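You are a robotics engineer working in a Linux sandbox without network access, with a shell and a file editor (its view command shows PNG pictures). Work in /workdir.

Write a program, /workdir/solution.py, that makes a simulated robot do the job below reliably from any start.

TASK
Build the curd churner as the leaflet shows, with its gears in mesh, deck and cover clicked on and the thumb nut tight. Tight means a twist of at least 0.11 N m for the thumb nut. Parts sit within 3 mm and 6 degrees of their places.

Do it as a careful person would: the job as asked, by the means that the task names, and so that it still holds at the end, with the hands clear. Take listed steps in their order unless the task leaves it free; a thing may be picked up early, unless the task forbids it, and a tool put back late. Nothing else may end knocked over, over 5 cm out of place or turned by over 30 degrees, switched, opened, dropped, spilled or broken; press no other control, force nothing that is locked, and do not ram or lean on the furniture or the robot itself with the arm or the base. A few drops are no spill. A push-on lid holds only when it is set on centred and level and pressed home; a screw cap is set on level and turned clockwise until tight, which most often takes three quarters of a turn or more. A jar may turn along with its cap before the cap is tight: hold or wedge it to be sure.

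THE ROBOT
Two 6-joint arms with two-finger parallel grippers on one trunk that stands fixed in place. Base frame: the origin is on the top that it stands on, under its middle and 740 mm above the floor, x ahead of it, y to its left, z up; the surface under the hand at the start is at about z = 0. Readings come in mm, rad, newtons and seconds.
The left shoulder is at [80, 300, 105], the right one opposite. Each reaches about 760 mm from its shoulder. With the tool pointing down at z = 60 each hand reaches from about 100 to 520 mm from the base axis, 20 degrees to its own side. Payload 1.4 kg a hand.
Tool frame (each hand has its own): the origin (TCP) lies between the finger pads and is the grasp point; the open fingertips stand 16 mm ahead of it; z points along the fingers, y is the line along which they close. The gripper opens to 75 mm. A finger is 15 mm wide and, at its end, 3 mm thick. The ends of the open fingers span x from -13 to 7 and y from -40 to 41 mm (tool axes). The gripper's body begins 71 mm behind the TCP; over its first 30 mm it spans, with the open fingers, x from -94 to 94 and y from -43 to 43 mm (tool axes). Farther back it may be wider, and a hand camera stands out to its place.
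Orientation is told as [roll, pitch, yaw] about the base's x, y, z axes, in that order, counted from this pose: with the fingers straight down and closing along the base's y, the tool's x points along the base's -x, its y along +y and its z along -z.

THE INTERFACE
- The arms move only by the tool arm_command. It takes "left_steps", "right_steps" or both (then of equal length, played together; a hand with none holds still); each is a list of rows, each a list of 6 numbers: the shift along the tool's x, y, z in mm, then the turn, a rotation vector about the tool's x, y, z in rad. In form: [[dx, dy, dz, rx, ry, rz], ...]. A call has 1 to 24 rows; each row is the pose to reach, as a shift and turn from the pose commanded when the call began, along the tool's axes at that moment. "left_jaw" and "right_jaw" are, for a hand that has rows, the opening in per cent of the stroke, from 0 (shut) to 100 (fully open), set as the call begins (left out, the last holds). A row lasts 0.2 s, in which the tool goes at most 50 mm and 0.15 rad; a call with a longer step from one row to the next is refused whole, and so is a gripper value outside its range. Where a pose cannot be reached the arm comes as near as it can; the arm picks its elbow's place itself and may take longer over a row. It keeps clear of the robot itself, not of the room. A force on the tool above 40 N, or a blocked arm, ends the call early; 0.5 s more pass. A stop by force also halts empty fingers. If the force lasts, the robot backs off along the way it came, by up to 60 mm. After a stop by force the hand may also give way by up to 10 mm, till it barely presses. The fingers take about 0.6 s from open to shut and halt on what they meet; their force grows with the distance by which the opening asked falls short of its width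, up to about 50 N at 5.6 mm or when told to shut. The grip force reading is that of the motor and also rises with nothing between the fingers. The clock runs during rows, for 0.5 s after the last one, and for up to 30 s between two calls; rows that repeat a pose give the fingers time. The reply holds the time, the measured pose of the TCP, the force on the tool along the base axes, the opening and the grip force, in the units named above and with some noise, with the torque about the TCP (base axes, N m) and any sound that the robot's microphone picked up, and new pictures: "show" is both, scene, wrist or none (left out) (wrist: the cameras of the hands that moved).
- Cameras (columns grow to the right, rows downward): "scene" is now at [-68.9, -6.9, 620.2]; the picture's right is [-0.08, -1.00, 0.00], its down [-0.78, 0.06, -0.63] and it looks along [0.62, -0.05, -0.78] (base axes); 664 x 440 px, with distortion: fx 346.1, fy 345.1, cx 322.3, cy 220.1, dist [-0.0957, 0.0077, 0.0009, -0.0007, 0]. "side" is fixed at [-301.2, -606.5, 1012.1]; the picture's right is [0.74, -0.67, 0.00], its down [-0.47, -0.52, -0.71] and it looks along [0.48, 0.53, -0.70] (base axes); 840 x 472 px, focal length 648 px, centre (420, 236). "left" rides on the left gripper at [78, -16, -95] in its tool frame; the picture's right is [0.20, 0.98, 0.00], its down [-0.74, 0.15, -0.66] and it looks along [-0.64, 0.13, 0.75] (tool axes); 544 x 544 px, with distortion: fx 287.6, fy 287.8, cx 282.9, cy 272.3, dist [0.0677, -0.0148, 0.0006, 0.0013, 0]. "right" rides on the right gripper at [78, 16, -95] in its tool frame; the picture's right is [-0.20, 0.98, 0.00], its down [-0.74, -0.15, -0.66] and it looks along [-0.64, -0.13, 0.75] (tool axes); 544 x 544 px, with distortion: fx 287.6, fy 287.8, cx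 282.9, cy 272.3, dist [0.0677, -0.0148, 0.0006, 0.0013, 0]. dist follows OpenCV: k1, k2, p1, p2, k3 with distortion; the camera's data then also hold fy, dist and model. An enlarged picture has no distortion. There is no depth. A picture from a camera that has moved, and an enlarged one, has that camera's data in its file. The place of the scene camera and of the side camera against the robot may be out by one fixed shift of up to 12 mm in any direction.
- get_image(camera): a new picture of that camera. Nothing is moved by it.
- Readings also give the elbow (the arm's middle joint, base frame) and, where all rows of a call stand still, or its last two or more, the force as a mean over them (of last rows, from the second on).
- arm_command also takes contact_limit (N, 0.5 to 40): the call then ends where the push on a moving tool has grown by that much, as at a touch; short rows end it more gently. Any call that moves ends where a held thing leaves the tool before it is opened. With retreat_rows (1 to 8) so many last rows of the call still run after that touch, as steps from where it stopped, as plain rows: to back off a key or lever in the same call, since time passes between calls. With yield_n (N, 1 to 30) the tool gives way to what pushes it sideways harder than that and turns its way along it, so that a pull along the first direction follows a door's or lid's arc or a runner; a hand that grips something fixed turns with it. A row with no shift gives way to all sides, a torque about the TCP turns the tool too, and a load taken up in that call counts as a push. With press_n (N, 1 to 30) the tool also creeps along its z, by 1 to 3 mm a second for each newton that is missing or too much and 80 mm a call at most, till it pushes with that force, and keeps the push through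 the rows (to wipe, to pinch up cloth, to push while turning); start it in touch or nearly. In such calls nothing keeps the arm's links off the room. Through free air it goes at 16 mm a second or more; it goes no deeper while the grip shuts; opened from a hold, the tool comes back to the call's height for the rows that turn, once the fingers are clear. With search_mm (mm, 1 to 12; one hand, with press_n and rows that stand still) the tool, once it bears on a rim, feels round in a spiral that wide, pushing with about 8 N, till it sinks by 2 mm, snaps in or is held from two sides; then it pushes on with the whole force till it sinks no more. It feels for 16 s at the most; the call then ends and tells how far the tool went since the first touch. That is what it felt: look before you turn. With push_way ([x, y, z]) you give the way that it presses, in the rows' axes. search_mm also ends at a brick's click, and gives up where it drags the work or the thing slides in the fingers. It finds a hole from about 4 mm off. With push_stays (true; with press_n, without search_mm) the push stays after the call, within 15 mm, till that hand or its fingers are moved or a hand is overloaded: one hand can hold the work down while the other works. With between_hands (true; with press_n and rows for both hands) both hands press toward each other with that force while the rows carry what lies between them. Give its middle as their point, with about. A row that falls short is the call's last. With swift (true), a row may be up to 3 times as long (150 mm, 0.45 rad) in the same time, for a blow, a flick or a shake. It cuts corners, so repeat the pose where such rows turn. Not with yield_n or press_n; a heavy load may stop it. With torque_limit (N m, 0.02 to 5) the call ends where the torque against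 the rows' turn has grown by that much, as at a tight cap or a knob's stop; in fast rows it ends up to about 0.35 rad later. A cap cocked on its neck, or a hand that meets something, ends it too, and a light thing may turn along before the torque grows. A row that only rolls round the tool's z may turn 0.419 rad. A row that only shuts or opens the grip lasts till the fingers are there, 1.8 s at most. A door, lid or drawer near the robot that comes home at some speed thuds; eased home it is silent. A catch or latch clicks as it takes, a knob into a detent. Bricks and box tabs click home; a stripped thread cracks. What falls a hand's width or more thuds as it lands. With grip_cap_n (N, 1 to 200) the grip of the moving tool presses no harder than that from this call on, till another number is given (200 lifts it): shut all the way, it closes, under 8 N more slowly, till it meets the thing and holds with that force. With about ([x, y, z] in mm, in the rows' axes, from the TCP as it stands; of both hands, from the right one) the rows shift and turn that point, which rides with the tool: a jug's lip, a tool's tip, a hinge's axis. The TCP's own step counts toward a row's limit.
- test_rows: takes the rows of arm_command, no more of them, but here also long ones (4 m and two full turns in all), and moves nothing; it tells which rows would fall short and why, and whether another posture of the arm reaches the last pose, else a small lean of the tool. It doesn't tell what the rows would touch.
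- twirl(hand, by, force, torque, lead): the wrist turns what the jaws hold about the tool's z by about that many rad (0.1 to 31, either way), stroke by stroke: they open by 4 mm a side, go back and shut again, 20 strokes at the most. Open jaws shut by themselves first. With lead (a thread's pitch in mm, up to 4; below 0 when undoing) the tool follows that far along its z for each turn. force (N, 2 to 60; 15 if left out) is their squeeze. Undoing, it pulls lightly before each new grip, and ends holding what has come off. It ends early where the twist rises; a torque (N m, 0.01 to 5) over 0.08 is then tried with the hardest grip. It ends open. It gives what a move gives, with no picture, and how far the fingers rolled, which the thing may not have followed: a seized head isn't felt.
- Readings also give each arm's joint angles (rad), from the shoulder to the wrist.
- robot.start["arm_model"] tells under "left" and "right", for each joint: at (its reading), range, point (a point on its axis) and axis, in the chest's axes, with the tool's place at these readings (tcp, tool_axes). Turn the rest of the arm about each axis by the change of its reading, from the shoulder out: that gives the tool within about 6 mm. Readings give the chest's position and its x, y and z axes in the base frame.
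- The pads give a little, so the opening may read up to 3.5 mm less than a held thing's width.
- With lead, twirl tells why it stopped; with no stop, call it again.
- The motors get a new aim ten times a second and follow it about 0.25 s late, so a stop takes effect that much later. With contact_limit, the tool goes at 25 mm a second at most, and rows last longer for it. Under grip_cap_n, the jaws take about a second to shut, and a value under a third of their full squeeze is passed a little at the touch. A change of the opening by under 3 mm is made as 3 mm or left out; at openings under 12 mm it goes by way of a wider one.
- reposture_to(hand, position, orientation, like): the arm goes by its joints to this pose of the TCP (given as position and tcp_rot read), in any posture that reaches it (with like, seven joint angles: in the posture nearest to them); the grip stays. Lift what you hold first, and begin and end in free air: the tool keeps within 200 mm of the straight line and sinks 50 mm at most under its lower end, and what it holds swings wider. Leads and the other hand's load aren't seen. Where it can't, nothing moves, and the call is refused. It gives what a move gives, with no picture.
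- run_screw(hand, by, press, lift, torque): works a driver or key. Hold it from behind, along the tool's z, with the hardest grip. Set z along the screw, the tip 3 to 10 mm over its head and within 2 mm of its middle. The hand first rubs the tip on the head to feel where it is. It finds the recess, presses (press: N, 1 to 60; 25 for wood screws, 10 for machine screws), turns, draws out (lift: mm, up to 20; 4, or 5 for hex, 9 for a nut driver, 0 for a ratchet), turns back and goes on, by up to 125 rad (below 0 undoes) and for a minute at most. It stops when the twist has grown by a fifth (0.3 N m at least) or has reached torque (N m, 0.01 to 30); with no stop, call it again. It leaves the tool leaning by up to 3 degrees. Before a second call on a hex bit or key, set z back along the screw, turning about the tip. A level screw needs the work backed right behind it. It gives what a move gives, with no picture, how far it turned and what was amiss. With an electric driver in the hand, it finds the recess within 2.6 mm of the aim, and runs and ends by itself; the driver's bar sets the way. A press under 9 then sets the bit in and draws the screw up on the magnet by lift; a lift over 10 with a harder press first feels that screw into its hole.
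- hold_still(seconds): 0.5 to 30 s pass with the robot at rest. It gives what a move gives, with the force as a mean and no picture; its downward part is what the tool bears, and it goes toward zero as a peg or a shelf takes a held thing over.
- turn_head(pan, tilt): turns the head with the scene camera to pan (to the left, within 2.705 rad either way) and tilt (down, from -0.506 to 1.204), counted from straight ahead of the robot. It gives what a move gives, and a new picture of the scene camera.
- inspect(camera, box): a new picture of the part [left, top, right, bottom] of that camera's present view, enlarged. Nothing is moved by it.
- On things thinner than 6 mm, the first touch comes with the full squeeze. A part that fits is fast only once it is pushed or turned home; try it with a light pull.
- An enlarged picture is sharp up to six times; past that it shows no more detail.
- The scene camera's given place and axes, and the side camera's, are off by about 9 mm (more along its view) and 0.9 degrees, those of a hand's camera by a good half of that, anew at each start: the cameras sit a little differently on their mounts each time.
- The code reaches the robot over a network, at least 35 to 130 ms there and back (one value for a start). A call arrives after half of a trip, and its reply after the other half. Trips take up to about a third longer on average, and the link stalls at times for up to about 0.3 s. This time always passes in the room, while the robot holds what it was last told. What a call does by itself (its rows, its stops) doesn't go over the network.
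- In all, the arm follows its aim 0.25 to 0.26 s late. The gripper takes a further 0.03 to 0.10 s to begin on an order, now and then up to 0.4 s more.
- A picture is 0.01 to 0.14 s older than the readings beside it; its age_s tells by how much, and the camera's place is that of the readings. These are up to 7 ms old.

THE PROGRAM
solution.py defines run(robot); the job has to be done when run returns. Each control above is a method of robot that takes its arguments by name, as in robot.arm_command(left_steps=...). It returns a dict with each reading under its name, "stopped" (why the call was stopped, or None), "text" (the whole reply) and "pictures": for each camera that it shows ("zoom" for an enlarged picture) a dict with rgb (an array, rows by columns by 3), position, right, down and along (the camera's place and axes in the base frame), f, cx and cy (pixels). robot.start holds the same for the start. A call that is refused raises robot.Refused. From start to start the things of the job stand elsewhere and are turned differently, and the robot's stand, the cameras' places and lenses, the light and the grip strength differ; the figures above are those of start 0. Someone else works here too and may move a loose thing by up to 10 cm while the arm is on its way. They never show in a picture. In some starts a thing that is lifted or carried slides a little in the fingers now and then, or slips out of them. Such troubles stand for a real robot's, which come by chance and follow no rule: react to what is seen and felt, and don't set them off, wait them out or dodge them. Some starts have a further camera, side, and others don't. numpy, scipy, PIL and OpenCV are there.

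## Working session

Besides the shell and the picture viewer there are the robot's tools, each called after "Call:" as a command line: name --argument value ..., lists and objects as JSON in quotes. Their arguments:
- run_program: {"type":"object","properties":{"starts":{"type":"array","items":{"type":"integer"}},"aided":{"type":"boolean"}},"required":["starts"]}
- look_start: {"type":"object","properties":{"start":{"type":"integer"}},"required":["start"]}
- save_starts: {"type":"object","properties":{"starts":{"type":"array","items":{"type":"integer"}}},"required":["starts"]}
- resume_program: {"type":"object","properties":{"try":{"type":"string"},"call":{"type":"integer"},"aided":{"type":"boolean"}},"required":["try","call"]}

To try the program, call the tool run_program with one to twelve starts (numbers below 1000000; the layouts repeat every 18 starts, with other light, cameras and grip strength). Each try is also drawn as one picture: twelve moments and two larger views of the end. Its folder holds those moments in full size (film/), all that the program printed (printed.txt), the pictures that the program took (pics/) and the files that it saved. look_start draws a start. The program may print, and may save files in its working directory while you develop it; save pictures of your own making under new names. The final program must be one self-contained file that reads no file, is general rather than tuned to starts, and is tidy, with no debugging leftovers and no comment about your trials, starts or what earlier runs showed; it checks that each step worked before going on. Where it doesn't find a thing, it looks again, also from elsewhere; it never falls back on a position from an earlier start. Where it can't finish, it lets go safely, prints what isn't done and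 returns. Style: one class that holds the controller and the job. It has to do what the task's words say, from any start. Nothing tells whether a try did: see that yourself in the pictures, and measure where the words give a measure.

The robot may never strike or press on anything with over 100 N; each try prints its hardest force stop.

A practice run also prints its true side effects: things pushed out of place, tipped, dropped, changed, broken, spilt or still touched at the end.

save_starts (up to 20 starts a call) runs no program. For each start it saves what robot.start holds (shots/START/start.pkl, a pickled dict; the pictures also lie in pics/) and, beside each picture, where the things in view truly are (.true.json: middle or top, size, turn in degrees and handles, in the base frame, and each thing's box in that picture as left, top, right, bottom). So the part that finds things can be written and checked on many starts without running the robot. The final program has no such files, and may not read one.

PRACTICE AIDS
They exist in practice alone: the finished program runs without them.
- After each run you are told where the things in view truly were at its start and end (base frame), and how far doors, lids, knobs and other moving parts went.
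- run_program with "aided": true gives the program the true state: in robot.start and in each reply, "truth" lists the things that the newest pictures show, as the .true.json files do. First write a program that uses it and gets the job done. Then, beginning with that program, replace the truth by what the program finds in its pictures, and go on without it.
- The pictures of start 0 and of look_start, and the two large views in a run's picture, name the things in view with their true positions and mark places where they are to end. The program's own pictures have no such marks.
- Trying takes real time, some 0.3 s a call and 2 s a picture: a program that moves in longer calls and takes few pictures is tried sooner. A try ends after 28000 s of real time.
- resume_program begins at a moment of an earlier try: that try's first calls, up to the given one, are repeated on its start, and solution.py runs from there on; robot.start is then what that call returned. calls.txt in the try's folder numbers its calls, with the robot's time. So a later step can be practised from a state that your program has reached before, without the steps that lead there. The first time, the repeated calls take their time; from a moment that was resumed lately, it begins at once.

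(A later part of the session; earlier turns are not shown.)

```bash
cd /workdir && sed -n 420,942p job.py
```

```text
        """Measure how the held thing sits between the fingers. Returns it."""
        thing, tool = arm.held, self.tool(arm)
        if arm.opening < arm.width - 5:
            raise Trouble('the %s has slipped out of the hand' % thing.kind.name)
        pinch, axis = carry(arm.grip, arm.pinch), arm.grip[:3, 2]
        thing.pose = tool @ frame(-pinch[1] * Y) @ spin(np.cross(axis, unit(axis * [1, 0, 1])), pinch) @ arm.grip
        across, axis = tool[:3, 1], thing.pose[:3, 2]
        site = frame(carry(thing.pose, arm.pinch), np.c_[np.cross(across, axis), across, axis])
        expected, blinds, fits = thing.pose, self.blinds(thing), []
        for reach, slide, angles in ((6, 2, np.linspace(-0.12, 0.12, 5)), (18, 8, np.linspace(-0.48, 0.48, 13))):
            thing.pose = expected
            loosen(thing, [slide, 0.25, slide], [0.5, 2 * slide, 5], site)
            view = self.hand_view(arm, thing, margin=reach / 150)
            poses = [site @ spin(Y * angle) @ inverse(site) @ expected for angle in angles]
            seen = matches(view, thing, poses, reach, blinds, 0.6)[:slide // 2]
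            fits.append((place_thing(view, thing, seen, FINE, blinds), thing.pose, thing.doubt))
            if fits[-1][0] > 0.52:
                break
        share, thing.pose, thing.doubt = max(fits, key=lambda fit: fit[0])
        if thing.kind is SMALL_GEAR and abs(yaw_of(inverse(expected) @ thing.pose)) > 0.12:
            resolve_aliases([view], thing, FINE[3:], blinds)
        thing.info = None
        self.record([arm], [view], None, (), [thing], blinds)  # dev
        self.show([view], [thing], 'grip', offset(inverse(tool) @ thing.pose, arm.grip) * [1, 1, 1, 57, 57, 57], blinds)  # dev
        if share < 0.35:
            thing.pose, arm.chances = expected, 0
            raise Trouble('the %s is not seen in the hand' % thing.kind.name)
        arm.grip = inverse(tool) @ thing.pose
        return thing

    def look(self, arms, thing, parts=(), reach=8):
        """Measure a resting thing, made of the given parts, and what the first hand holds; learn the arms' errors."""
        held = [self.check_grip(arms[0])] if arms[0].held else []
        blinds, flat = self.blinds(thing, *parts), tilt_of(thing.pose) < 0.03 and thing.pose[2, 3] < BOARD_TOP + 3
        before = thing.pose = levelled(thing.pose, ground(self.board, thing.pose[:3, 3])) if flat else thing.pose
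        loosen(thing, [2, 2, 0.1 if flat else 1.5], [0.05, 0.05, 3] if flat else 5, frame(middle(thing)))
        turned = [spin(Z * angle, middle(thing)) for angle in (0, -0.06, 0.06)]
        scene = self.scene_view([thing, *held])
        share = place_thing(scene, thing, [before], FINE[3:], blinds)
        if share < 0.65:
            seen = matches(scene, thing, [pose @ before for pose in turned], reach, blinds)
            share = place_thing(scene, thing, [thing.pose, *seen], FINE[2:], blinds)
        if share < 0.4 or agreement(scene, thing, blinds)[1] < 25:
            thing.pose, share = before, 0
        views, fixed = [self.hand_view(arm, thing, self.hand_rig(arm)) for arm in arms], body(thing.kind, thing.pose)
        rigs, covered = [view.rig for view in views], any(part.kind is DECK for part in held)
        for view in views[covered:]:
            seen = matches(view, fixed, [pose @ fixed.pose for pose in turned], reach, blinds, 0.8)
            place_camera(view, fixed, [fixed.pose, *seen[:2]], FINE[2:], blinds)
        for part in held:
            if covered:
                outside = [Record(**{**vars(view), 'rig': rig_at(view.rig.pose)}) for view in [scene, *views[1:]]]
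                seen = loosen(body(part.kind, part.pose), 3, 1)
                settle(outside, [seen], (5, 4, 3, *FINE[:5]), self.blinds(part))
                rigs[0].pose = seen.pose @ inverse(part.pose) @ rigs[0].guess
            part.info, part.rides = np.linalg.inv(part.doubt), rigs[0]
            part.guess, part.pose = part.pose, rigs[0].pose @ inverse(rigs[0].guess) @ part.pose
        views += [scene] if held or share else []
        settle(views, [thing, *held], FINE[2:], blinds)
        if thing.kind.aliases:
            resolve_aliases(views, thing, FINE[3:], blinds)
        self.record(arms, views, thing, parts, held, blinds)  # dev
        self.show(views, [thing, *held], 'look', np.r_[offset(rigs[0].pose, rigs[0].guess) * [1, 1, 1, 57, 57, 57], offset(thing.pose, before)[[0, 1, 2, 5]] * [1, 1, 1, 57]], blinds)  # dev
        for part in (thing, *held):
            part.info = part.rides = None
        if support(views, thing, blinds) < 0.38:
            raise Trouble('the %s is not where it was' % thing.kind.name)
        for arm, rig in zip(arms, rigs):
            learn(arm, rig.slopes, offset(rig.pose, rig.guess), rig.doubt)
        for part in held:
            arms[0].grip = inverse(self.tool(arms[0])) @ part.pose

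    def look_at_jar(self, arm):
        whole, other = body(self.casing(), self.jar.pose), self.other(arm)
        parts = [self.jar] + [step.part for step in self.steps if step.part and step.clicks]
        self.look([arm] + [other] * other.watching, whole, parts)
        self.place_jar(whole.pose)

    def check_seat(self, arm, step):
        """Measure how a step's part sits on the churner, with the other hand watching.

        Returns how high it is above its seat, or None if it is not seen there."""
        self.look_at_jar(arm)
        seated, blinds = body(step.kind, self.jar.pose @ step.seat), self.blinds(step.part)
        views = [self.hand_view(each, seated, margin=0.08) for each in (arm, self.other(arm))]
        views.append(self.scene_view([seated]))
        turns = np.linspace(-step.stray, step.stray, 2 * int(step.stray / 0.06) + 1)
        guesses = sorted((body(step.kind, seated.pose @ spin(Z * angle)) for angle in turns),
                         key=lambda guess: -support(views, guess, blinds))[:3]
        guesses += [body(step.kind, raised(seated.pose, gate.height)) for gate in step.gates]
        for guess in guesses:
            settle(views, [loosen(guess, [0.3, 0.3, 2], [0.3, 0.3, 3])], FINE, blinds)
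        shares = [support(views, guess, blinds) for guess in guesses]
        best = inverse(seated.pose) @ guesses[np.argmax(shares)].pose
        self.show(views, [guesses[np.argmax(shares)]], 'seat', np.r_[offset(best, frame()) * [1, 1, 1, 57, 57, 57], np.array(shares) * 100], blinds)  # dev
        if max(shares) < 0.35:
            return None
        step.seat = step.seat @ spin(Z * yaw_of(best))
        self.place_jar(self.jar.pose)
        return best[2, 3]

    # Planning

    def seats(self, step):
        """The poses that a part may have in its seat, and what speaks against each."""
        yaws, costs = step.yaws, np.zeros(len(step.yaws))
        if step.kind is SMALL_GEAR:
            beater = next(other for other in self.steps if other.place[:2] == step.place[:2])
            costs = 30 * np.abs(wrapped(yaws - yaw_of(beater.seat), np.pi / 2))
        if step.kind is CRANK:
            yaws = yaws + wrapped(yaw_of(self.step_of(BIG_GEAR).seat), np.pi / 3)
        return np.array([self.jar.pose @ frame(step.place, turn(Z * yaw)) for yaw in yaws]), costs

    def step_of(self, kind):
        return next(step for step in self.steps if step.kind is kind)

    def restings(self, thing):
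        """Poses in which a thing may be let go on the board, the more upright the better, and their costs."""
        spots = carry(self.board.pose, [(x, y, 0) for x in range(-320, 321, 20) for y in range(-100, 101, 20)])
        others, tilt, goals, costs = self.obstacles(thing), tilt_of(thing.pose), [], []
        room, points = np.minimum(gaps(spots + 8 * Z, others), gaps(spots + 50 * Z, others) - 20), skin(thing.kind)
        leans = [(lean, 8 * lean) for lean in np.radians(np.arange(0, thing.kind.drop + 1, 15))]
        if tilt > 2.3:
            leans.append((tilt - 1.3, 20))
        if 0.8 < tilt < 2.6:
            leans.append((tilt, 40))
        for arm in self.arms:
            ways = (arm.points[0] - spots) * [1, 1, 0]
            worth = 150 / np.clip(room, 1, 90) + ((np.linalg.norm(ways, axis=1) - 280) / 110) ** 2
            for _ in range(3):
                best = worth.argmin()
                for lean, cost in leans:
                    poses = resting_poses(thing, spots[best], lean)
                    averted = (1 - poses[:, :3, 2] @ unit(ways[best])) * (lean > 0.8)
                    crowded = np.array([gaps(carry(pose, points), others).min() < 8 for pose in poses])
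                    goals.append(poses[~crowded])
                    costs.append((cost + worth[best] + 12 * averted)[~crowded])
                worth[np.linalg.norm(spots - spots[best], axis=1) < 70] = 1e3
        return np.concatenate(goals), np.concatenate(costs)

    def best_carry(self, thing, grips, goals, costs, lift, last):
        """The best arm and grip to carry a thing to one of some goals, if there is any.

        The last plan is favoured, and those that were tried in vain are shunned."""
        others, picks, plans = self.obstacles(thing), thing.pose @ grips.poses, []
        for arm in self.arms:
            picking = burden(arm, picks, grips.widths + 16, others, [thing, self.board], grips.costs)
            for tried in self.tried:
                apart = np.linalg.norm((picks - tried.tool) * [0.7, 0.7, 0.7, 0.02], axis=(1, 2))
                if tried is last:
                    picking += 2 * apart + 8 * (arm is not last.arm)
                elif tried.arm is arm:
                    picking += 25 * np.exp(-4 * apart ** 2)
            slope, down = (goals[:, 2, :3] @ grips.poses[:, :3, axis].T for axis in (1, 2))
            goal, grip = np.nonzero(np.isfinite(picking) & (np.abs(slope) < 0.2) & (down < -0.45))
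            places = goals[goal] @ grips.poses[grip]
            total = picking[grip] + costs[goal] + strain(arm, raised(places, lift))
            total = burden(arm, places, grips.widths[grip] + 8, others, [self.board], total)
            if np.isfinite(total).any():
                grip = grip[total.argmin()]
                plans.append(Record(cost=total.min(), arm=arm, thing=thing, grip=grips.poses[grip], tool=picks[grip],
                                    width=grips.widths[grip], pinch=grips.pinches[grip]))
        return min(plans, key=lambda plan: plan.cost, default=None)

    def plan(self, things, step, last=None):
        """The best way to carry one of some things into its seat; failing that, to where it can be taken better."""
        for final in (True, False):
            plans = [self.best_carry(thing, grips_of(thing, True), *self.seats(step), step.over, last) if final else
                     self.best_carry(thing, grips_of(thing, False), *self.restings(thing), 30, last)
                     for thing in things if not final or tilt_of(thing.pose) < 0.8]
            if any(plans):
                return Record(**vars(min(filter(None, plans), key=lambda plan: plan.cost)), final=final)
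        raise Trouble('there is no way to take the %s' % step.kind.name)

    def best_goal(self, arm, goals, costs, lift):
        """Of some poses for the held thing, the one that suits the arm best."""
        tools = goals @ inverse(arm.grip)
        costs = burden(arm, tools, np.full(len(tools), arm.width + 8), self.obstacles(arm.held), [self.board],
                       costs + strain(arm, raised(tools, lift)))
        if not np.isfinite(costs).any():
            arm.chances = 0
            raise Trouble('the %s cannot be put in place as it is held' % arm.held.kind.name)
        return goals[costs.argmin()]

    # Handling the parts

    def fetch(self, step):
        """Take up a part for a step. Returns the arm that holds it."""
        plan = self.plan([thing for thing in self.loose if thing.kind is step.kind], step)
        thing, self.heard = plan.thing, ''
        for _ in range(3):
            self.note('STEP', step.kind.name, plan.arm.hand, plan.final, plan.cost, plan.width, np.degrees(tilt_of(plan.grip @ spin(X * np.pi))))  # dev
            last, other = plan, self.other(plan.arm)
            self.tried.append(plan)
            if not other.watching or other.side * (thing.pose[1, 3] - self.jar.pose[1, 3]) > -40:
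                self.park(other)
            self.travel(plan.arm, above(plan.tool, thing), plan.width + 16)
            self.look([plan.arm], thing)
            plan = self.plan([thing], step, last)
            if plan.arm is last.arm and plan.width == last.width and np.linalg.norm(offset(plan.tool, last.tool)[3:]) < 0.4:
                break
        else:
            raise Trouble('no grip on the %s settles' % thing.kind.name)
        arm = plan.arm
        self.glide(arm, above(plan.tool, thing))
        self.glide(arm, raised(plan.tool, 4))
        self.look([arm], thing)
        tool = min((thing.pose @ alias @ plan.grip for alias in [frame(), *thing.kind.aliases]),
                   key=lambda tool: np.linalg.norm(offset(tool, plan.tool)[3:]))
        pinch = carry(inverse(plan.grip), plan.pinch)
        self.home_in(arm, tool, pinch, (0.8, 0.8, 0.8, 0.02, 0.02, 0.03))
        self.jaws(arm, 0)
        self.note('gripped', arm.opening, plan.width)  # dev
        if abs(arm.opening + 1.5 - plan.width) > 3.5:
            raise Trouble('the fingers have missed the %s' % thing.kind.name)
        arm.held, arm.grip, arm.width = thing, inverse(self.tool(arm)) @ thing.pose, plan.width
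        arm.pinch, arm.chances, self.tried = carry(inverse(thing.pose) @ tool, pinch), 2 * plan.final, []
        self.glide(arm, raised(self.tool(arm), 20))
        self.check_grip(arm)
        return arm

    def release(self, arm, thing, opening):
        arm.held = None
        self.drive(arm, [arm.joints + arm.sag] * 4, opening=opening)
        self.glide(arm, above(self.tool(arm), thing))

    def set_down(self, arm):
        """Put the held thing on a free spot of the board, as upright as the arm can."""
        thing = arm.held
        thing.pose = self.tool(arm) @ arm.grip
        goal = self.best_goal(arm, *self.restings(thing), 30)
        self.note('SETDOWN', goal[:3, 3], np.degrees(tilt_of(goal)))  # dev
        self.park(self.other(arm))
        self.travel(arm, raised(goal, 25) @ inverse(arm.grip))
        self.glide(arm, raised(goal, 4) @ inverse(arm.grip))
        self.glide(arm, raised(goal, -2.5) @ inverse(arm.grip), 2, free=False)
        thing.pose = goal
        self.release(arm, thing, arm.width + 16)
        if tilt_of(goal) > 0.1:
            self.take_stock()

    def offered(self, arm, step, height, mouth=(0, 0, 0), aside=0.0, tilt=0.0, yaw=0.0):
        """The tool's pose that holds a part over its seat: shifted and tilted toward the arm, and turned."""
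        part = raised(self.jar.pose @ step.seat, height)
        centre = carry(part, mouth)
        inward = unit((arm.points[0] - centre) * [1, 1, 0])
        return (frame(aside * inward) @ spin(tilt * np.cross(Z, inward), centre) @ spin(yaw * Z, centre) @ part
                @ inverse(arm.grip))

    def height(self, arm, step):
        """How high the held part is over its seat."""
        self.note('off', offset(self.tool(arm) @ arm.grip, self.jar.pose @ step.seat) * [1, 1, 1, 57, 57, 57])  # dev
        return (self.tool(arm) @ arm.grip)[2, 3] - (self.jar.pose @ step.seat)[2, 3]

    def line_up(self, arm, step, gate):
        """Bring the held part just over a gate, by looking and correcting."""
        def goal():
            height = gate.height + 2.5 + gate.radius * gate.tilt
            return self.offered(arm, step, height, gate.mouth, gate.aside, gate.tilt)

        self.glide(arm, raised(goal(), 1), 5)
        for _ in range(3):
            self.look_at_jar(arm)
            mouth = carry(arm.grip, gate.mouth)
            miss = np.linalg.norm((carry(goal(), mouth) - carry(self.tool(arm), mouth))[:2])
            self.home_in(arm, goal(), mouth)
            self.height(arm, step)  # dev
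            if miss < 3:
                break

    def feel(self, arm, step, gate, rows):
        """Lead the held part at a gate. A row is its height over the gate, its shift toward the arm, the shares of
        the gate's tilt and twist, and the forces downward and away from the arm."""
        tools = [self.offered(arm, step, max(gate.height + height, -0.5), gate.mouth, aside, tilt * gate.tilt,
                              twist * gate.twist) for height, aside, tilt, twist, _, _ in rows]
        mouth = carry(self.tool(arm) @ arm.grip, gate.mouth)
        outward = unit((mouth - arm.points[0]) * [1, 1, 0])
        pushes = [lead_for_push(arm, arm.joints, mouth, away * outward - down * Z) for *_, down, away in rows]
        self.follow(arm, readings_for(arm, np.array(tools), arm.joints), False, np.array(pushes))

    def enter(self, arm, step, gate):
        """Lower the held part through a gate under a light push."""
        dip, parts = gate.radius * gate.tilt, np.linspace(0.2, 1, 5)
        rows = [(height, gate.aside, 1, 0, down, 0) for height, down in ((dip + 1, 0), (dip - 0.5, 0), (-1, 0.5), (-2, 1))]
        if gate.tilt:
            rows += [(-2 - part, gate.aside - (gate.aside + 3) * part, 1, 0, 2, 1.5 * part) for part in (*parts, 1)]
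            rows += [(-3 - 2 * part, 1.5 * part - 3, 1 - part, 0, 2 + 2 * part, 1.5 - 0.75 * part) for part in parts]
        else:
            rows.append((-3.5, 0, 0, 0, 1.5, 0))
        self.feel(arm, step, gate, rows + [(-5, 0, 0, 0, 2, 0)])
        if gate.twist and self.height(arm, step) > gate.height - 2.5:
            self.feel(arm, step, gate, [(-5, 0, 0, part, 2, 0) for part in (0.5, 1, 0.5, 0, -0.5, -1, -0.5, 0)])

    def push_home(self, arm, step):
        """Press the held part into its seat; one that clicks, ever harder till it does. Returns whether it is home."""
        self.glide(arm, self.offered(arm, step, -1), 2.5, free=False)
        for force in (23, 28, 33) if step.clicks else (3,):
            self.press(arm, force, (self.tool(arm) @ arm.grip)[:3, 3])
            if step.clicks and 'snap' in self.heard:
                return True
            if self.height(arm, step) > 2 + step.clicks:
                return False
        return not step.clicks

    def insert(self, arm, step):
        """Bring the held part into its seat; a click or the depth that it reaches tells that it is there."""
        step.seat = inverse(self.jar.pose) @ self.best_goal(arm, *self.seats(step), step.over)
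        self.travel(arm, self.offered(arm, step, step.over + 4))
        self.watch(self.other(arm))
        if step.over > step.gates[0].height + 15:
            self.look_at_jar(arm)
            self.glide(arm, self.offered(arm, step, step.over))
        gates, last = step.gates, step.gates[-1].height
        for _ in range(5 + len(gates)):
            self.snap()  # dev
            self.line_up(arm, step, gates[0])
            self.enter(arm, step, gates[0])
            through = self.height(arm, step) < max(last - 3, last / 2) or step.clicks and len(gates) == 1
            if through and self.push_home(arm, step):
                return
            gates = [gate for gate in step.gates if gate.height < self.height(arm, step) + 3] or step.gates[-1:]
        raise Trouble('the %s does not go in' % step.kind.name)

    def mount(self, step, part):
        """Count a part as being in its seat."""
        step.part, part.pose = part, self.jar.pose @ step.seat
        self.loose = [thing for thing in self.loose if thing is not part]

    def advance(self, step):
        """Carry a step's part once: into its seat, or to where it can be taken better."""
        arm = next((arm for arm in self.arms if arm.held), None) or self.fetch(step)
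        if not arm.chances:
            return self.set_down(arm)
        arm.chances -= 1
        self.insert(arm, step)
        self.mount(step, arm.held)
        if step.kind is NUT:
            arm.held = None
            return self.tighten(arm, step)
        if step.kind is CRANK:
            step.seat = frame(step.place)
            self.glide(arm, self.offered(arm, step, 0), 3, free=False)
        self.release(arm, step.part, arm.width + 8)
        if (self.check_seat(arm, step) or 0) > 2.5 and not step.clicks:
            step.part = None
            raise Trouble('the %s sits too high' % step.kind.name)
        if step.kind is COVER:
            self.check_seat(arm, self.step_of(BIG_GEAR))

    def holds_on_nut(self, arm, step):
        """The poses in which an arm can hold the nut on its post, in clockwise order."""
        centre = carry(self.jar.pose @ step.seat, 8 * Z)
        way = centre - arm.points[0]
        tools = np.array([pointing(centre, np.arctan2(way[1], way[0]) + yaw, 0.46) @ frame(Z * (6 - TIP))
                          for yaw in np.linspace(1.3, -1.3, 41)])
        return tools[np.isfinite(strain(arm, tools))]

    def wind(self, arm, tool, centre, angles, **options):
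        """Turn the nut clockwise from a pose of the tool, pressing on it so that the jar stays.

        Returns whether the turn was stopped, and the twist at its end."""
        tools = np.array([spin(-Z * angle, centre) @ tool for angle in angles])
        path = readings_for(arm, tools[:max(1, np.isfinite(strain(arm, tools)).cumprod().sum())], arm.joints)
        pushes = np.array([11 * lead_for_push(arm, joints, centre) for joints in path])
        return self.follow(arm, path, False, pushes, **options), self.reply[arm.hand + '_wrist_torque'][2]

    def stroke(self, arm, step):
        """Grip the nut and run it down as far as the wrist goes; where it resists, twist it. Returns if it is tight."""
        tool, centre = self.tool(arm), carry(self.jar.pose @ step.seat, 8 * Z)
        self.follow(arm, [arm.joints] * 4, False, np.outer([0, 0, 6, 11], lead_for_push(arm, arm.joints, centre)),
                    opening=0)
        if abs(arm.opening - 24.6) > 1.5:
            raise Trouble('the fingers have missed the thumb nut')
        stopped, twist = self.wind(arm, tool, centre, np.arange(1, 22) * 0.125, torque_limit=0.15)
        turns = wrapped(yaw_of(tool @ inverse(self.tool(arm))) - 1) / (2 * np.pi) + 1 / (2 * np.pi)
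        step.seat[2, 3] = max(step.seat[2, 3] - turns, step.place[2] - THREAD)
        self.note('stroke', turns, step.seat[2, 3], stopped, twist, self.tool(arm)[2, 3], arm.opening)  # dev
        if stopped or twist > 0.2:
            tool = self.tool(arm)
            for count in range(1, 9):
                twist = self.wind(arm, tool, centre, 0.03 * (count + np.array([-0.5, 0, 0, 0])))[1]
                self.note('twist', twist)  # dev
                if twist > TIGHT or count > 1 and twist < 0.17:
                    break
        return twist > TIGHT

    def tighten(self, arm, step):
        """Turn the nut, which is between the fingers, stroke by stroke till it is tight."""
        for count in range(34):
            self.tight = self.stroke(arm, step)
            if self.tight:
                self.drive(arm, [arm.joints + arm.sag] * 2)
                self.release(arm, step.part, 38)
                return self.check_nut(arm, step)
            tools = self.holds_on_nut(arm, step)
            nearest = np.linalg.norm(tools - self.tool(arm), axis=(1, 2)).argmin()
            tools = tools[np.linspace(nearest, 0, nearest // 4 + 2).round().astype(int)]
            self.follow(arm, [arm.joints, *readings_for(arm, tools, arm.joints)], opening=38, swift=True)
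            if count % 5 == 1:
                self.check_nut(arm, step)
                self.glide(arm, self.holds_on_nut(arm, step)[0])
        raise Trouble('the thumb nut does not get tight')

    def check_nut(self, arm, step):
        """See how far the nut has come down its post."""
        height = self.check_seat(arm, step) or 0
        step.seat = raised(step.seat, height)
        if self.tight and step.seat[2, 3] > step.place[2] - THREAD + 2:
            self.tight = False
            raise Trouble('the thumb nut is stuck above its seat')

    def return_to_nut(self, step):
        arm = max(self.arms, key=lambda arm: len(self.holds_on_nut(arm, step)))
        self.travel(arm, above(self.holds_on_nut(arm, step)[0], step.part), 38)
        self.watch(self.other(arm))
        self.check_nut(arm, step)
        self.glide(arm, self.holds_on_nut(arm, step)[0])
        self.tighten(arm, step)

    def point_crank(self):
        """The crank turns freely; if it no longer points as the leaflet shows, lead it back by its knob."""
        step, arm = self.step_of(CRANK), min(self.arms, key=lambda arm: arm.watching)
        for _ in range(4):
            self.check_seat(arm, step)
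            self.note('crank', np.degrees(yaw_of(step.seat)))  # dev
            if abs(yaw_of(step.seat)) < 0.045:
                return
            grips = grips_of(step.part, True)
            grips.costs[grips.pinches[:, 0] == 0] = np.inf
            plan = self.best_carry(step.part, grips, self.jar.pose @ frame(step.place)[None], np.zeros(1), 20, None)
            if not plan:
                break
            arm = plan.arm
            self.watch(self.other(arm))
            self.travel(arm, above(plan.tool, step.part), plan.width + 16)
            self.check_seat(arm, step)
            self.glide(arm, step.part.pose @ plan.grip)
            self.home_in(arm, step.part.pose @ plan.grip, carry(inverse(plan.grip), plan.pinch))
            self.jaws(arm, 0)
            step.seat = frame(step.place)
            self.glide(arm, self.jar.pose @ step.seat @ plan.grip, 1.5, free=False)
            self.release(arm, step.part, plan.width + 8)
        raise Trouble('the crank stays turned aside')

    # The job

    def take_stock(self, step=None):
        """Find the churner and the loose parts anew; the part of the given step may have stayed on the churner."""
        self.jar, self.loose = None, [arm.held for arm in self.arms if arm.held]
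        for arm in self.arms:
            self.park(arm)
            if arm.held:
                arm.held.pose = self.tool(arm) @ arm.grip
        self.survey(self.panorama(), True)
        if step and step.seat is not None and self.jar and any(kind is step.kind for kind in self.missing()):
            for arm in self.arms:
                self.watch(arm)
            height = self.check_seat(self.arms[0], step)
            if height is not None:
                self.loose.append(body(step.kind, raised(self.jar.pose @ step.seat, height)))
                if height < 2 and not step.clicks:
                    self.mount(step, self.loose[-1])
        self.search()

    def recover(self, step):
        """Let go of what is no longer carried, and see where everything is."""
        for arm in self.arms:
            if arm.held and step.clicks and 'snap' in self.heard:
                self.mount(step, arm.held)
                arm.held = None
            if not arm.held or arm.opening < arm.width - 5:
                arm.held = None
                self.jaws(arm, arm.opening + 14)
        self.take_stock(step)

    def carry_out(self, step):
        """Work at a step till it is done, picking up again after each trouble."""
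        troubled = False
        for _ in range(9):
            try:
                if troubled:
                    self.recover(step)
                    troubled = False
                self.snap()  # dev
                if not step.part:
                    self.advance(step)
                elif step.kind is NUT and not self.tight:
                    self.return_to_nut(step)
                if step.part and (step.kind is not NUT or self.tight):
                    return
            except Trouble as trouble:
                print('Trying again: %s.' % trouble)
                self.note('TROUBLE', str(trouble)[:110])  # dev
                self.quota(step)  # dev
                troubled = True
        raise Trouble('the %s could not be fitted' % step.kind.name)

    def clear_away(self):
        """Put down what is held, and take the hands away."""
        for arm in self.arms:
            try:
                if arm.held and arm.opening > arm.width - 5:
                    self.set_down(arm)
                else:
                    arm.held = None
                    self.jaws(arm, arm.opening + 14)
                self.park(arm)
            except Trouble as trouble:
                print('The %s hand stays where it is: %s.' % (arm.hand, trouble))

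    def build(self):
        try:
            if self.board is None:  # dev
                self.get_ready()
            for step in self.steps:
                self.carry_out(step)
            self.snap()  # dev
            self.point_crank()
            print('The churner is built and its thumb nut is tight.')
        except Trouble as trouble:
            undone = [step.kind.name for step in self.steps if not step.part] + ['tightening the nut'] * (not self.tight)
            print('Giving up: %s. Not done: %s.' % (trouble, ', '.join(undone) or 'pointing the crank'))
        self.clear_away()
```

```bash
cd /workdir && cat find.py
```

```text
from shapes import *


def body(kind, pose, info=None):
    """A thing in the picture; with an information matrix, fits may move it from this pose."""
    return Record(kind=kind, shape=kind.shape, pose=pose, guess=pose, info=info, rides=None)


def blind(shape, pose=np.eye(4)):
    """Something that only hides things."""
    return Record(shape=shape, pose=pose, info=None)


def loosen(thing, shift, angle, about=None):
    """Let fits move a thing by about so many mm and degrees, along and about the axes of a given frame."""
    slopes = np.eye(6)
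    if about is not None:
        slopes = np.kron(np.eye(2), about[:3, :3].T) @ lever(thing.pose[:3, 3], about[:3, 3])
    thing.guess, thing.info = thing.pose, slopes.T @ spread(shift, angle) @ slopes
    return thing


def levelled(pose, height):
    """The pose set upright at a height."""
    return frame([*pose[:2, 3], height], turn(Z * np.arctan2(pose[1, 0] - pose[0, 1], pose[0, 0] + pose[1, 1])))


def middle(thing):
    return carry(thing.pose, (thing.kind.hull.min(0) + thing.kind.hull.max(0)) / 2)


def ray(view, pixel):
    return unit(view.rig.pose[:3, :3] @ np.r_[(pixel - view.centre) / view.f, 1])


def at_height(view, pixel, height):
    eye, way = view.rig.pose[:3, 3], ray(view, pixel)
    return eye + way * (height - eye[2]) / way[2]


def stitched(pictures, focal):
    """One picture out of enlarged pictures of the same camera."""
    corners = np.array([(np.array([[0, 0], picture['rgb'].shape[1::-1]]) - [picture['cx'], picture['cy']])
                        * focal / picture['f'] for picture in pictures])
    low, high = corners[:, 0].min(0), corners[:, 1].max(0)
    size = tuple((high - low).astype(int).tolist())
    total, weight = np.zeros((*size[::-1], 3), np.float32), np.zeros(size[::-1], np.float32)
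    for picture, corner in zip(pictures, corners[:, 0]):
        scale = focal / picture['f']
        warp = np.c_[scale * np.eye(2), corner - low + (scale - 1) / 2]
        inside = np.pad(np.ones(np.array(picture['rgb'].shape[:2]) - 4, np.float32), 2)
        share = cv2.warpAffine(cv2.distanceTransform(inside.astype(np.uint8), cv2.DIST_C, 3) ** 2, warp, size)
        total += share[..., None] * cv2.warpAffine(picture['rgb'], warp, size, flags=cv2.INTER_CUBIC)
        weight += share
    return dict(pictures[0], rgb=total / np.maximum(weight, 1e-6)[..., None], f=focal, cx=-low[0], cy=-low[1])


def chroma(view):
    """How red and how yellow each pixel is."""
    tone = np.log(cv2.GaussianBlur(view.rgb.astype(np.float32), (0, 0), 1.0) + 16)
    return tone[..., :2] - tone[..., 1:]


def sampled(view, image, grid):
    """What an image of the view shows at a grid of points."""
    return cv2.remap(image, (project(view, grid) - 0.5).astype(np.float32), None, cv2.INTER_LINEAR)


def find_board(view):
    """The grey board on the wooden top, roughly."""
    cell, best = 4.0, (-np.inf,)
    xs, ys = np.arange(100, 640, cell), np.arange(-540, 640, cell)
    tint = sampled(view, chroma(view), np.stack(np.meshgrid(xs, ys, [BOARD_TOP], indexing='ij'), -1)[:, :, 0])
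    grey = np.float32(tint[..., 1] < np.mean(np.percentile(tint[..., 1], [15, 85]))) - 0.5
    for yaw in np.radians(np.arange(-20, 21, 2)) - np.pi / 2:
        spots = np.stack(np.meshgrid(np.arange(-60, 61), np.arange(-115, 116), [0], indexing='ij'), -1)[:, :, 0]
        beyond = (np.abs(cell * spots @ turn(Z * yaw))[..., :2] - [380, 150]).max(-1)
        score = cv2.filter2D(grey, -1, np.float32((np.abs(beyond) < 20) * -np.sign(beyond)),
                             borderType=cv2.BORDER_CONSTANT)
        row, column = np.unravel_index(score.argmax(), score.shape)
        if score.max() > best[0]:
            best = (score.max(), frame([xs[row], ys[column], BOARD_TOP], turn(Z * yaw)))
    return best[1]


def sight_board(view):
    """The board's pose in the camera's frame, from the four lines at which its grey gives way to the wood."""
    yellow, corners, sides = chroma(view)[..., 1], slab(-380, 380, 150, [0])[0], []
    rough, shifts = carry(find_board(view), corners), np.array(list(product(range(-80, 81, 2), repeat=2)))
    for start, end in zip(rough, np.roll(rough, -1, axis=0)):
        out = unit(np.cross(end - start, Z))
        lines = np.linspace(start + shifts[:, :1] * out, end + shifts[:, 1:] * out, 50, axis=1)[:, 5:-5]
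        outer, inner = (sampled(view, yellow, lines + aside * out) for aside in (2.5, -2.5))
        best = lines[np.minimum(outer - inner, 0.3).mean(1).argmax(), [0, -1]]
        sides.append(np.cross(*carry(inverse(view.rig.pose), best)))
    sights = np.cross(sides, np.roll(sides, 1, axis=0))
    _, angles, place = cv2.solvePnP(corners, sights[:, :2] / sights[:, 2:], np.eye(3), None)
    return frame(place.ravel(), turn(angles))


def work_area(view):
    """The pixels of a view that show the part of the top where the things of the job may lie."""
    pixels = np.stack(np.meshgrid(*map(np.arange, view.size)), -1)
    rays = np.dstack([(pixels - view.centre) / view.f, np.ones(pixels.shape[:2])]) @ view.rig.pose[:3, :3].T
    x, y, height = view.rig.pose[:3, 3] - 10 * Z
    reach = height / np.maximum(-rays[..., 2], 1e-3)
    return np.uint8((np.abs(x + reach * rays[..., 0] - 300) < 245) & (np.abs(y + reach * rays[..., 1] - 50) < 520))


def colour_masks(view, board):
    """Where a view shows each of the parts' colours, judged against the grey of the board."""
    spots = project(view, carry(board.pose, [(x, y, 0) for x in range(-360, 361, 20) for y in range(-130, 131, 20)]))
    columns, rows = spots[((spots > 0) & (spots < view.size)).all(1)].astype(int).T
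    tint = chroma(view)
    red, yellow = (tint - (np.median(tint[rows, columns], axis=0) if len(rows) else 0)).transpose(2, 0, 1)
    orange = (red - 0.6 * yellow > 0.14) & (red > 0.24)
    bright = cv2.morphologyEx(cv2.GaussianBlur(view.tone[..., 0], (0, 0), 1.5), cv2.MORPH_TOPHAT, np.ones((45, 45))) > 0.25
    masks = {'teal': red < -0.2, 'orange': orange, 'yellow': (yellow - 0.5 * red > 0.42) & ~orange,
             'white': (np.hypot(red - 0.07, yellow - 0.125) < 0.07) | bright & (np.hypot(red, yellow) < 0.15)}
    return {name: cv2.morphologyEx(np.uint8(mask), cv2.MORPH_OPEN, np.ones((3, 3))) for name, mask in masks.items()}


def ground(board, points, inset=2.0):
    """The height of what lies under the points: the board, or the top that it lies on."""
    local = np.abs(carry(inverse(board.pose), points)[..., :2])
    return BOARD_TOP * (local < np.array([380, 150]) - inset).all(-1)


def rest_on_ray(view, thing, pixel, board):
    """Slide a thing along a line of sight till it rests on the board or beside it."""
    around = carry(thing.pose, thing.kind.hull) - middle(thing)
    heights = -around[:, 2].min() + np.linspace(BOARD_TOP, 0, 7)
    places = np.array([at_height(view, pixel, height) for height in heights])
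    points = places[:, None] + around
    touching = (points[..., 2] - ground(board, points)).min(1) < 0.8
    return frame(places[touching.argmax()] - middle(thing)) @ thing.pose


def resting_turns(kind, place, board, fallen):
    """The ways that a thing of this kind may be turned as it lies near a place."""
    def around(count, period=360):
        return tipped(Z, *np.arange(count) * period / count)

    upright = around(*kind.looks)
    turns = upright + [axes @ lying for lying in [*kind.lying, *(kind.fallen if fallen else ())] for axes in around(36)]
    local = carry(inverse(board.pose), place)
    for axis, half in ((0, 380), (1, 150)):
        if abs(abs(local[axis]) - half) < 1.5 * np.abs(kind.shape.points[:, :2]).max() + 5:
            edge = np.cross(Z, board.pose[:3, axis]) * np.sign(local[axis])
            turns += [tilt @ axes for tilt in tipped(edge, *kind.tilts) for axes in upright]
    return turns


def edge_maps(view, low, high, shrink):
    """For a window of a view, shrunk: how clearly each pixel is an edge in each of eight directions."""
    size = np.ceil((high - low) / shrink).astype(int)
    warp = np.c_[np.eye(2), -low].astype(float)
    window = cv2.warpAffine(view.tone, warp, tuple((size * shrink).tolist()), borderMode=cv2.BORDER_REPLICATE)
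    window = cv2.GaussianBlur(cv2.resize(window, tuple(size.tolist()), interpolation=cv2.INTER_AREA), (0, 0), 0.5)
    by_x, by_y = cv2.Sobel(window, -1, 1, 0) / 8, cv2.Sobel(window, -1, 0, 1) / 8
    xx, yy, xy = (by_x ** 2).sum(2), (by_y ** 2).sum(2), (by_x * by_y).sum(2)
    angles = np.arange(8)[:, None, None] * np.pi / 4
    return np.float32((np.cos(angles) * (xx - yy) + np.sin(angles) * 2 * xy) / (xx + yy + 0.03 ** 2))


def match(view, things, reach, blinds=(), grain=1.4):
    """For each of some like guesses: how well its edges fit when shifted by up to so many mm, and that pixel shift."""
    scale = view.f / np.linalg.norm(middle(things[0]) - view.rig.pose[:3, 3])
    shrink = max(1, int(round(grain * scale)))
    span = int(reach * scale / shrink) + 1
    wide = Record(**{**vars(view), 'centre': view.centre + span * shrink, 'size': view.size + 2 * span * shrink})
    edges = [edge_pixels(view, thing.pose, outline(wide, thing, blinds, 1.8 * shrink)) for thing in things]
    spots = np.concatenate([pixels for pixels, _ in edges] + [view.size[None] / 2] * (not len(edges[0][0])))
    low = spots.min(0).astype(int) - (span + 1) * shrink
    maps = edge_maps(view, low, spots.max(0) + (span + 2) * shrink, shrink)
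    windows = np.lib.stride_tricks.sliding_window_view(maps, (2 * span + 1,) * 2, axis=(1, 2))
    results = []
    for pixels, normals in edges:
        column, row = ((pixels - low) / shrink).astype(int).T - span
        way = np.round(np.arctan2(normals[:, 1], normals[:, 0]) * 8 / np.pi).astype(int) % 8
        score = windows[way, row, column].sum(0) / (len(way) + 20)
        results.append((float(score.max()), (np.array(np.unravel_index(score.argmax(), score.shape))[::-1] - span) * shrink))
    return results


def matches(view, thing, poses, reach, blinds, grain=1.4):
    """Some poses of a thing, each shifted across the line of sight to where it fits best; the best one first."""
    guesses, eye, shifted = [Record(**{**vars(thing), 'pose': pose}) for pose in poses], view.rig.pose[:3, 3], []
    for guess, (score, shift) in zip(guesses, match(view, guesses, reach, blinds, grain)):
        sight = ray(view, project(view, middle(guess)) + shift)
        shifted.append((score, spin(np.cross(unit(middle(guess) - eye), sight), eye) @ guess.pose))
    return [pose for _, pose in sorted(shifted, key=lambda entry: -entry[0])]


def place_camera(view, thing, seen, reaches, others=(), riders=()):
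    """Fit a camera to a thing, from each of some poses that the thing seems to have. Returns the agreement.

    The riders are blinds that move with the camera."""
    rig, start, fits = view.rig, view.rig.pose, []
    for pose in seen:
        rig.pose = thing.pose @ inverse(pose) @ start
        blinds = [*others, *(blind(rider.shape, rig.pose @ inverse(start) @ rider.pose) for rider in riders)]
        settle([view], [thing], reaches, blinds)
        fits.append((agreement(view, thing, blinds)[0], rig.pose, rig.doubt))
    share, rig.pose, rig.doubt = max(fits, key=lambda fit: fit[0])
    return share


def place_thing(view, thing, poses, reaches, blinds):
    """Fit a thing from each of some poses and keep the best fit. Returns the agreement."""
    fits = []
    for thing.pose in poses:
        settle([view], [thing], reaches, blinds)
        fits.append((agreement(view, thing, blinds)[0], thing.pose, thing.doubt))
    share, thing.pose, thing.doubt = max(fits, key=lambda fit: fit[0])
    return share


def support(views, thing, blinds):
    """How well some views together bear out a thing."""
    shares, counts = np.array([agreement(view, thing, blinds, 6) for view in views]).T
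    return shares @ counts / (counts.sum() + 10)


def resolve_aliases(views, thing, reaches, blinds):
    """Of the poses that look almost alike, give a fitted thing the one that the views bear out best."""
    still = [Record(**{**vars(view), 'rig': rig_at(view.rig.pose)}) for view in views]
    fits = [(support(still, body(thing.kind, thing.pose @ alias), blinds), alias) for alias in [frame(), *thing.kind.aliases]]
    aliases = [alias for _, alias in sorted(fits, key=lambda fit: -fit[0])[:2]]
    rivals = [loosen(body(thing.kind, thing.pose @ alias), 1, 2) for alias in aliases]
    for rival in rivals:
        settle(still, [rival], reaches, blinds)
    best = np.argmax([support(still, rival, blinds) for rival in rivals])
    slopes = lever(rivals[best].pose[:3, 3], thing.pose[:3, 3])
    thing.pose, thing.guess, thing.info = rivals[best].pose, thing.guess @ aliases[best], slopes.T @ thing.info @ slopes
    settle(views, [thing], reaches, blinds)


def fit_resting(view, thing, board, blinds=(), reaches=(3, 2.5, 2, 1.5, 1, 0.7)):
    """Fit a thing that lies on the board or beside it. Returns its agreement with the view."""
    free = thing.pose[2, 2] < 0.999
    settle([view], [loosen(thing, [5, 5, 0.3], [6, 6, 8] if free else [0.1, 0.1, 8], frame(middle(thing)))], reaches, blinds)
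    thing.pose, thing.info = rest_on_ray(view, thing, project(view, middle(thing)), board), None
    return agreement(view, thing, blinds)


def silhouette(view, thing):
    mask, points = np.zeros(view.size[::-1], np.uint8), carry(thing.pose, thing.shape.points)
    ahead = carry(inverse(view.rig.pose), points)[thing.shape.faces, 2].min(1) > 15
    for corners in np.round(project(view, points)).astype(np.int32)[thing.shape.faces[ahead]]:
        cv2.fillConvexPoly(mask, corners, 1)
    return mask


def best_candidate(view, kind, mask, board, known, blinds, fallen):
    """The best fit of a kind of thing to any patch of its colour, apart from the known things: (agreement, body)."""
    fits = [(0.0, 0.0, None)]
    _, _, boxes, centres = cv2.connectedComponentsWithStats(cv2.dilate(mask, np.ones((5, 5))))
    for box, centre in zip(boxes[1:], centres[1:]):
        place = at_height(view, centre, 20)
        grain = np.linalg.norm(place - view.rig.pose[:3, 3]) / view.f
        if not kind.patch[0] < box[4] * grain ** 2 < kind.patch[1]:
            continue
        guesses = [body(kind, frame(axes=axes)) for axes in resting_turns(kind, place, board, fallen)]
        for guess in guesses:
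            guess.pose = rest_on_ray(view, guess, centre, board)
            guess.pose = rest_on_ray(view, guess, centre + project(view, middle(guess))
                                     - project(view, carry(guess.pose, kind.mark)), board)
        size = np.ptp(kind.shape.points, axis=0).max()
        results = match(view, guesses, max(0.3 * size, (box[2:4].max() * grain - 0.6 * size) / 2), blinds)
        order = np.argsort([-score for score, _ in results])
        tilts = np.array([guesses[index].pose[2, 2] for index in order]).round(2)
        for index in {*order[:6], *(index for tilt in set(tilts) for index in order[tilts == tilt][:2])}:
            guess = guesses[index]
            guess.pose = rest_on_ray(view, guess, project(view, middle(guess)) + results[index][1], board)
            share, count = fit_resting(view, guess, board, blinds)
            if all(np.linalg.norm(middle(guess) - middle(thing)) > 14 for thing in known):
                fits.append(((share - 0.4) * (count * grain) ** 0.7, share, guess))
    return max(fits, key=lambda fit: fit[0])[1:]
```

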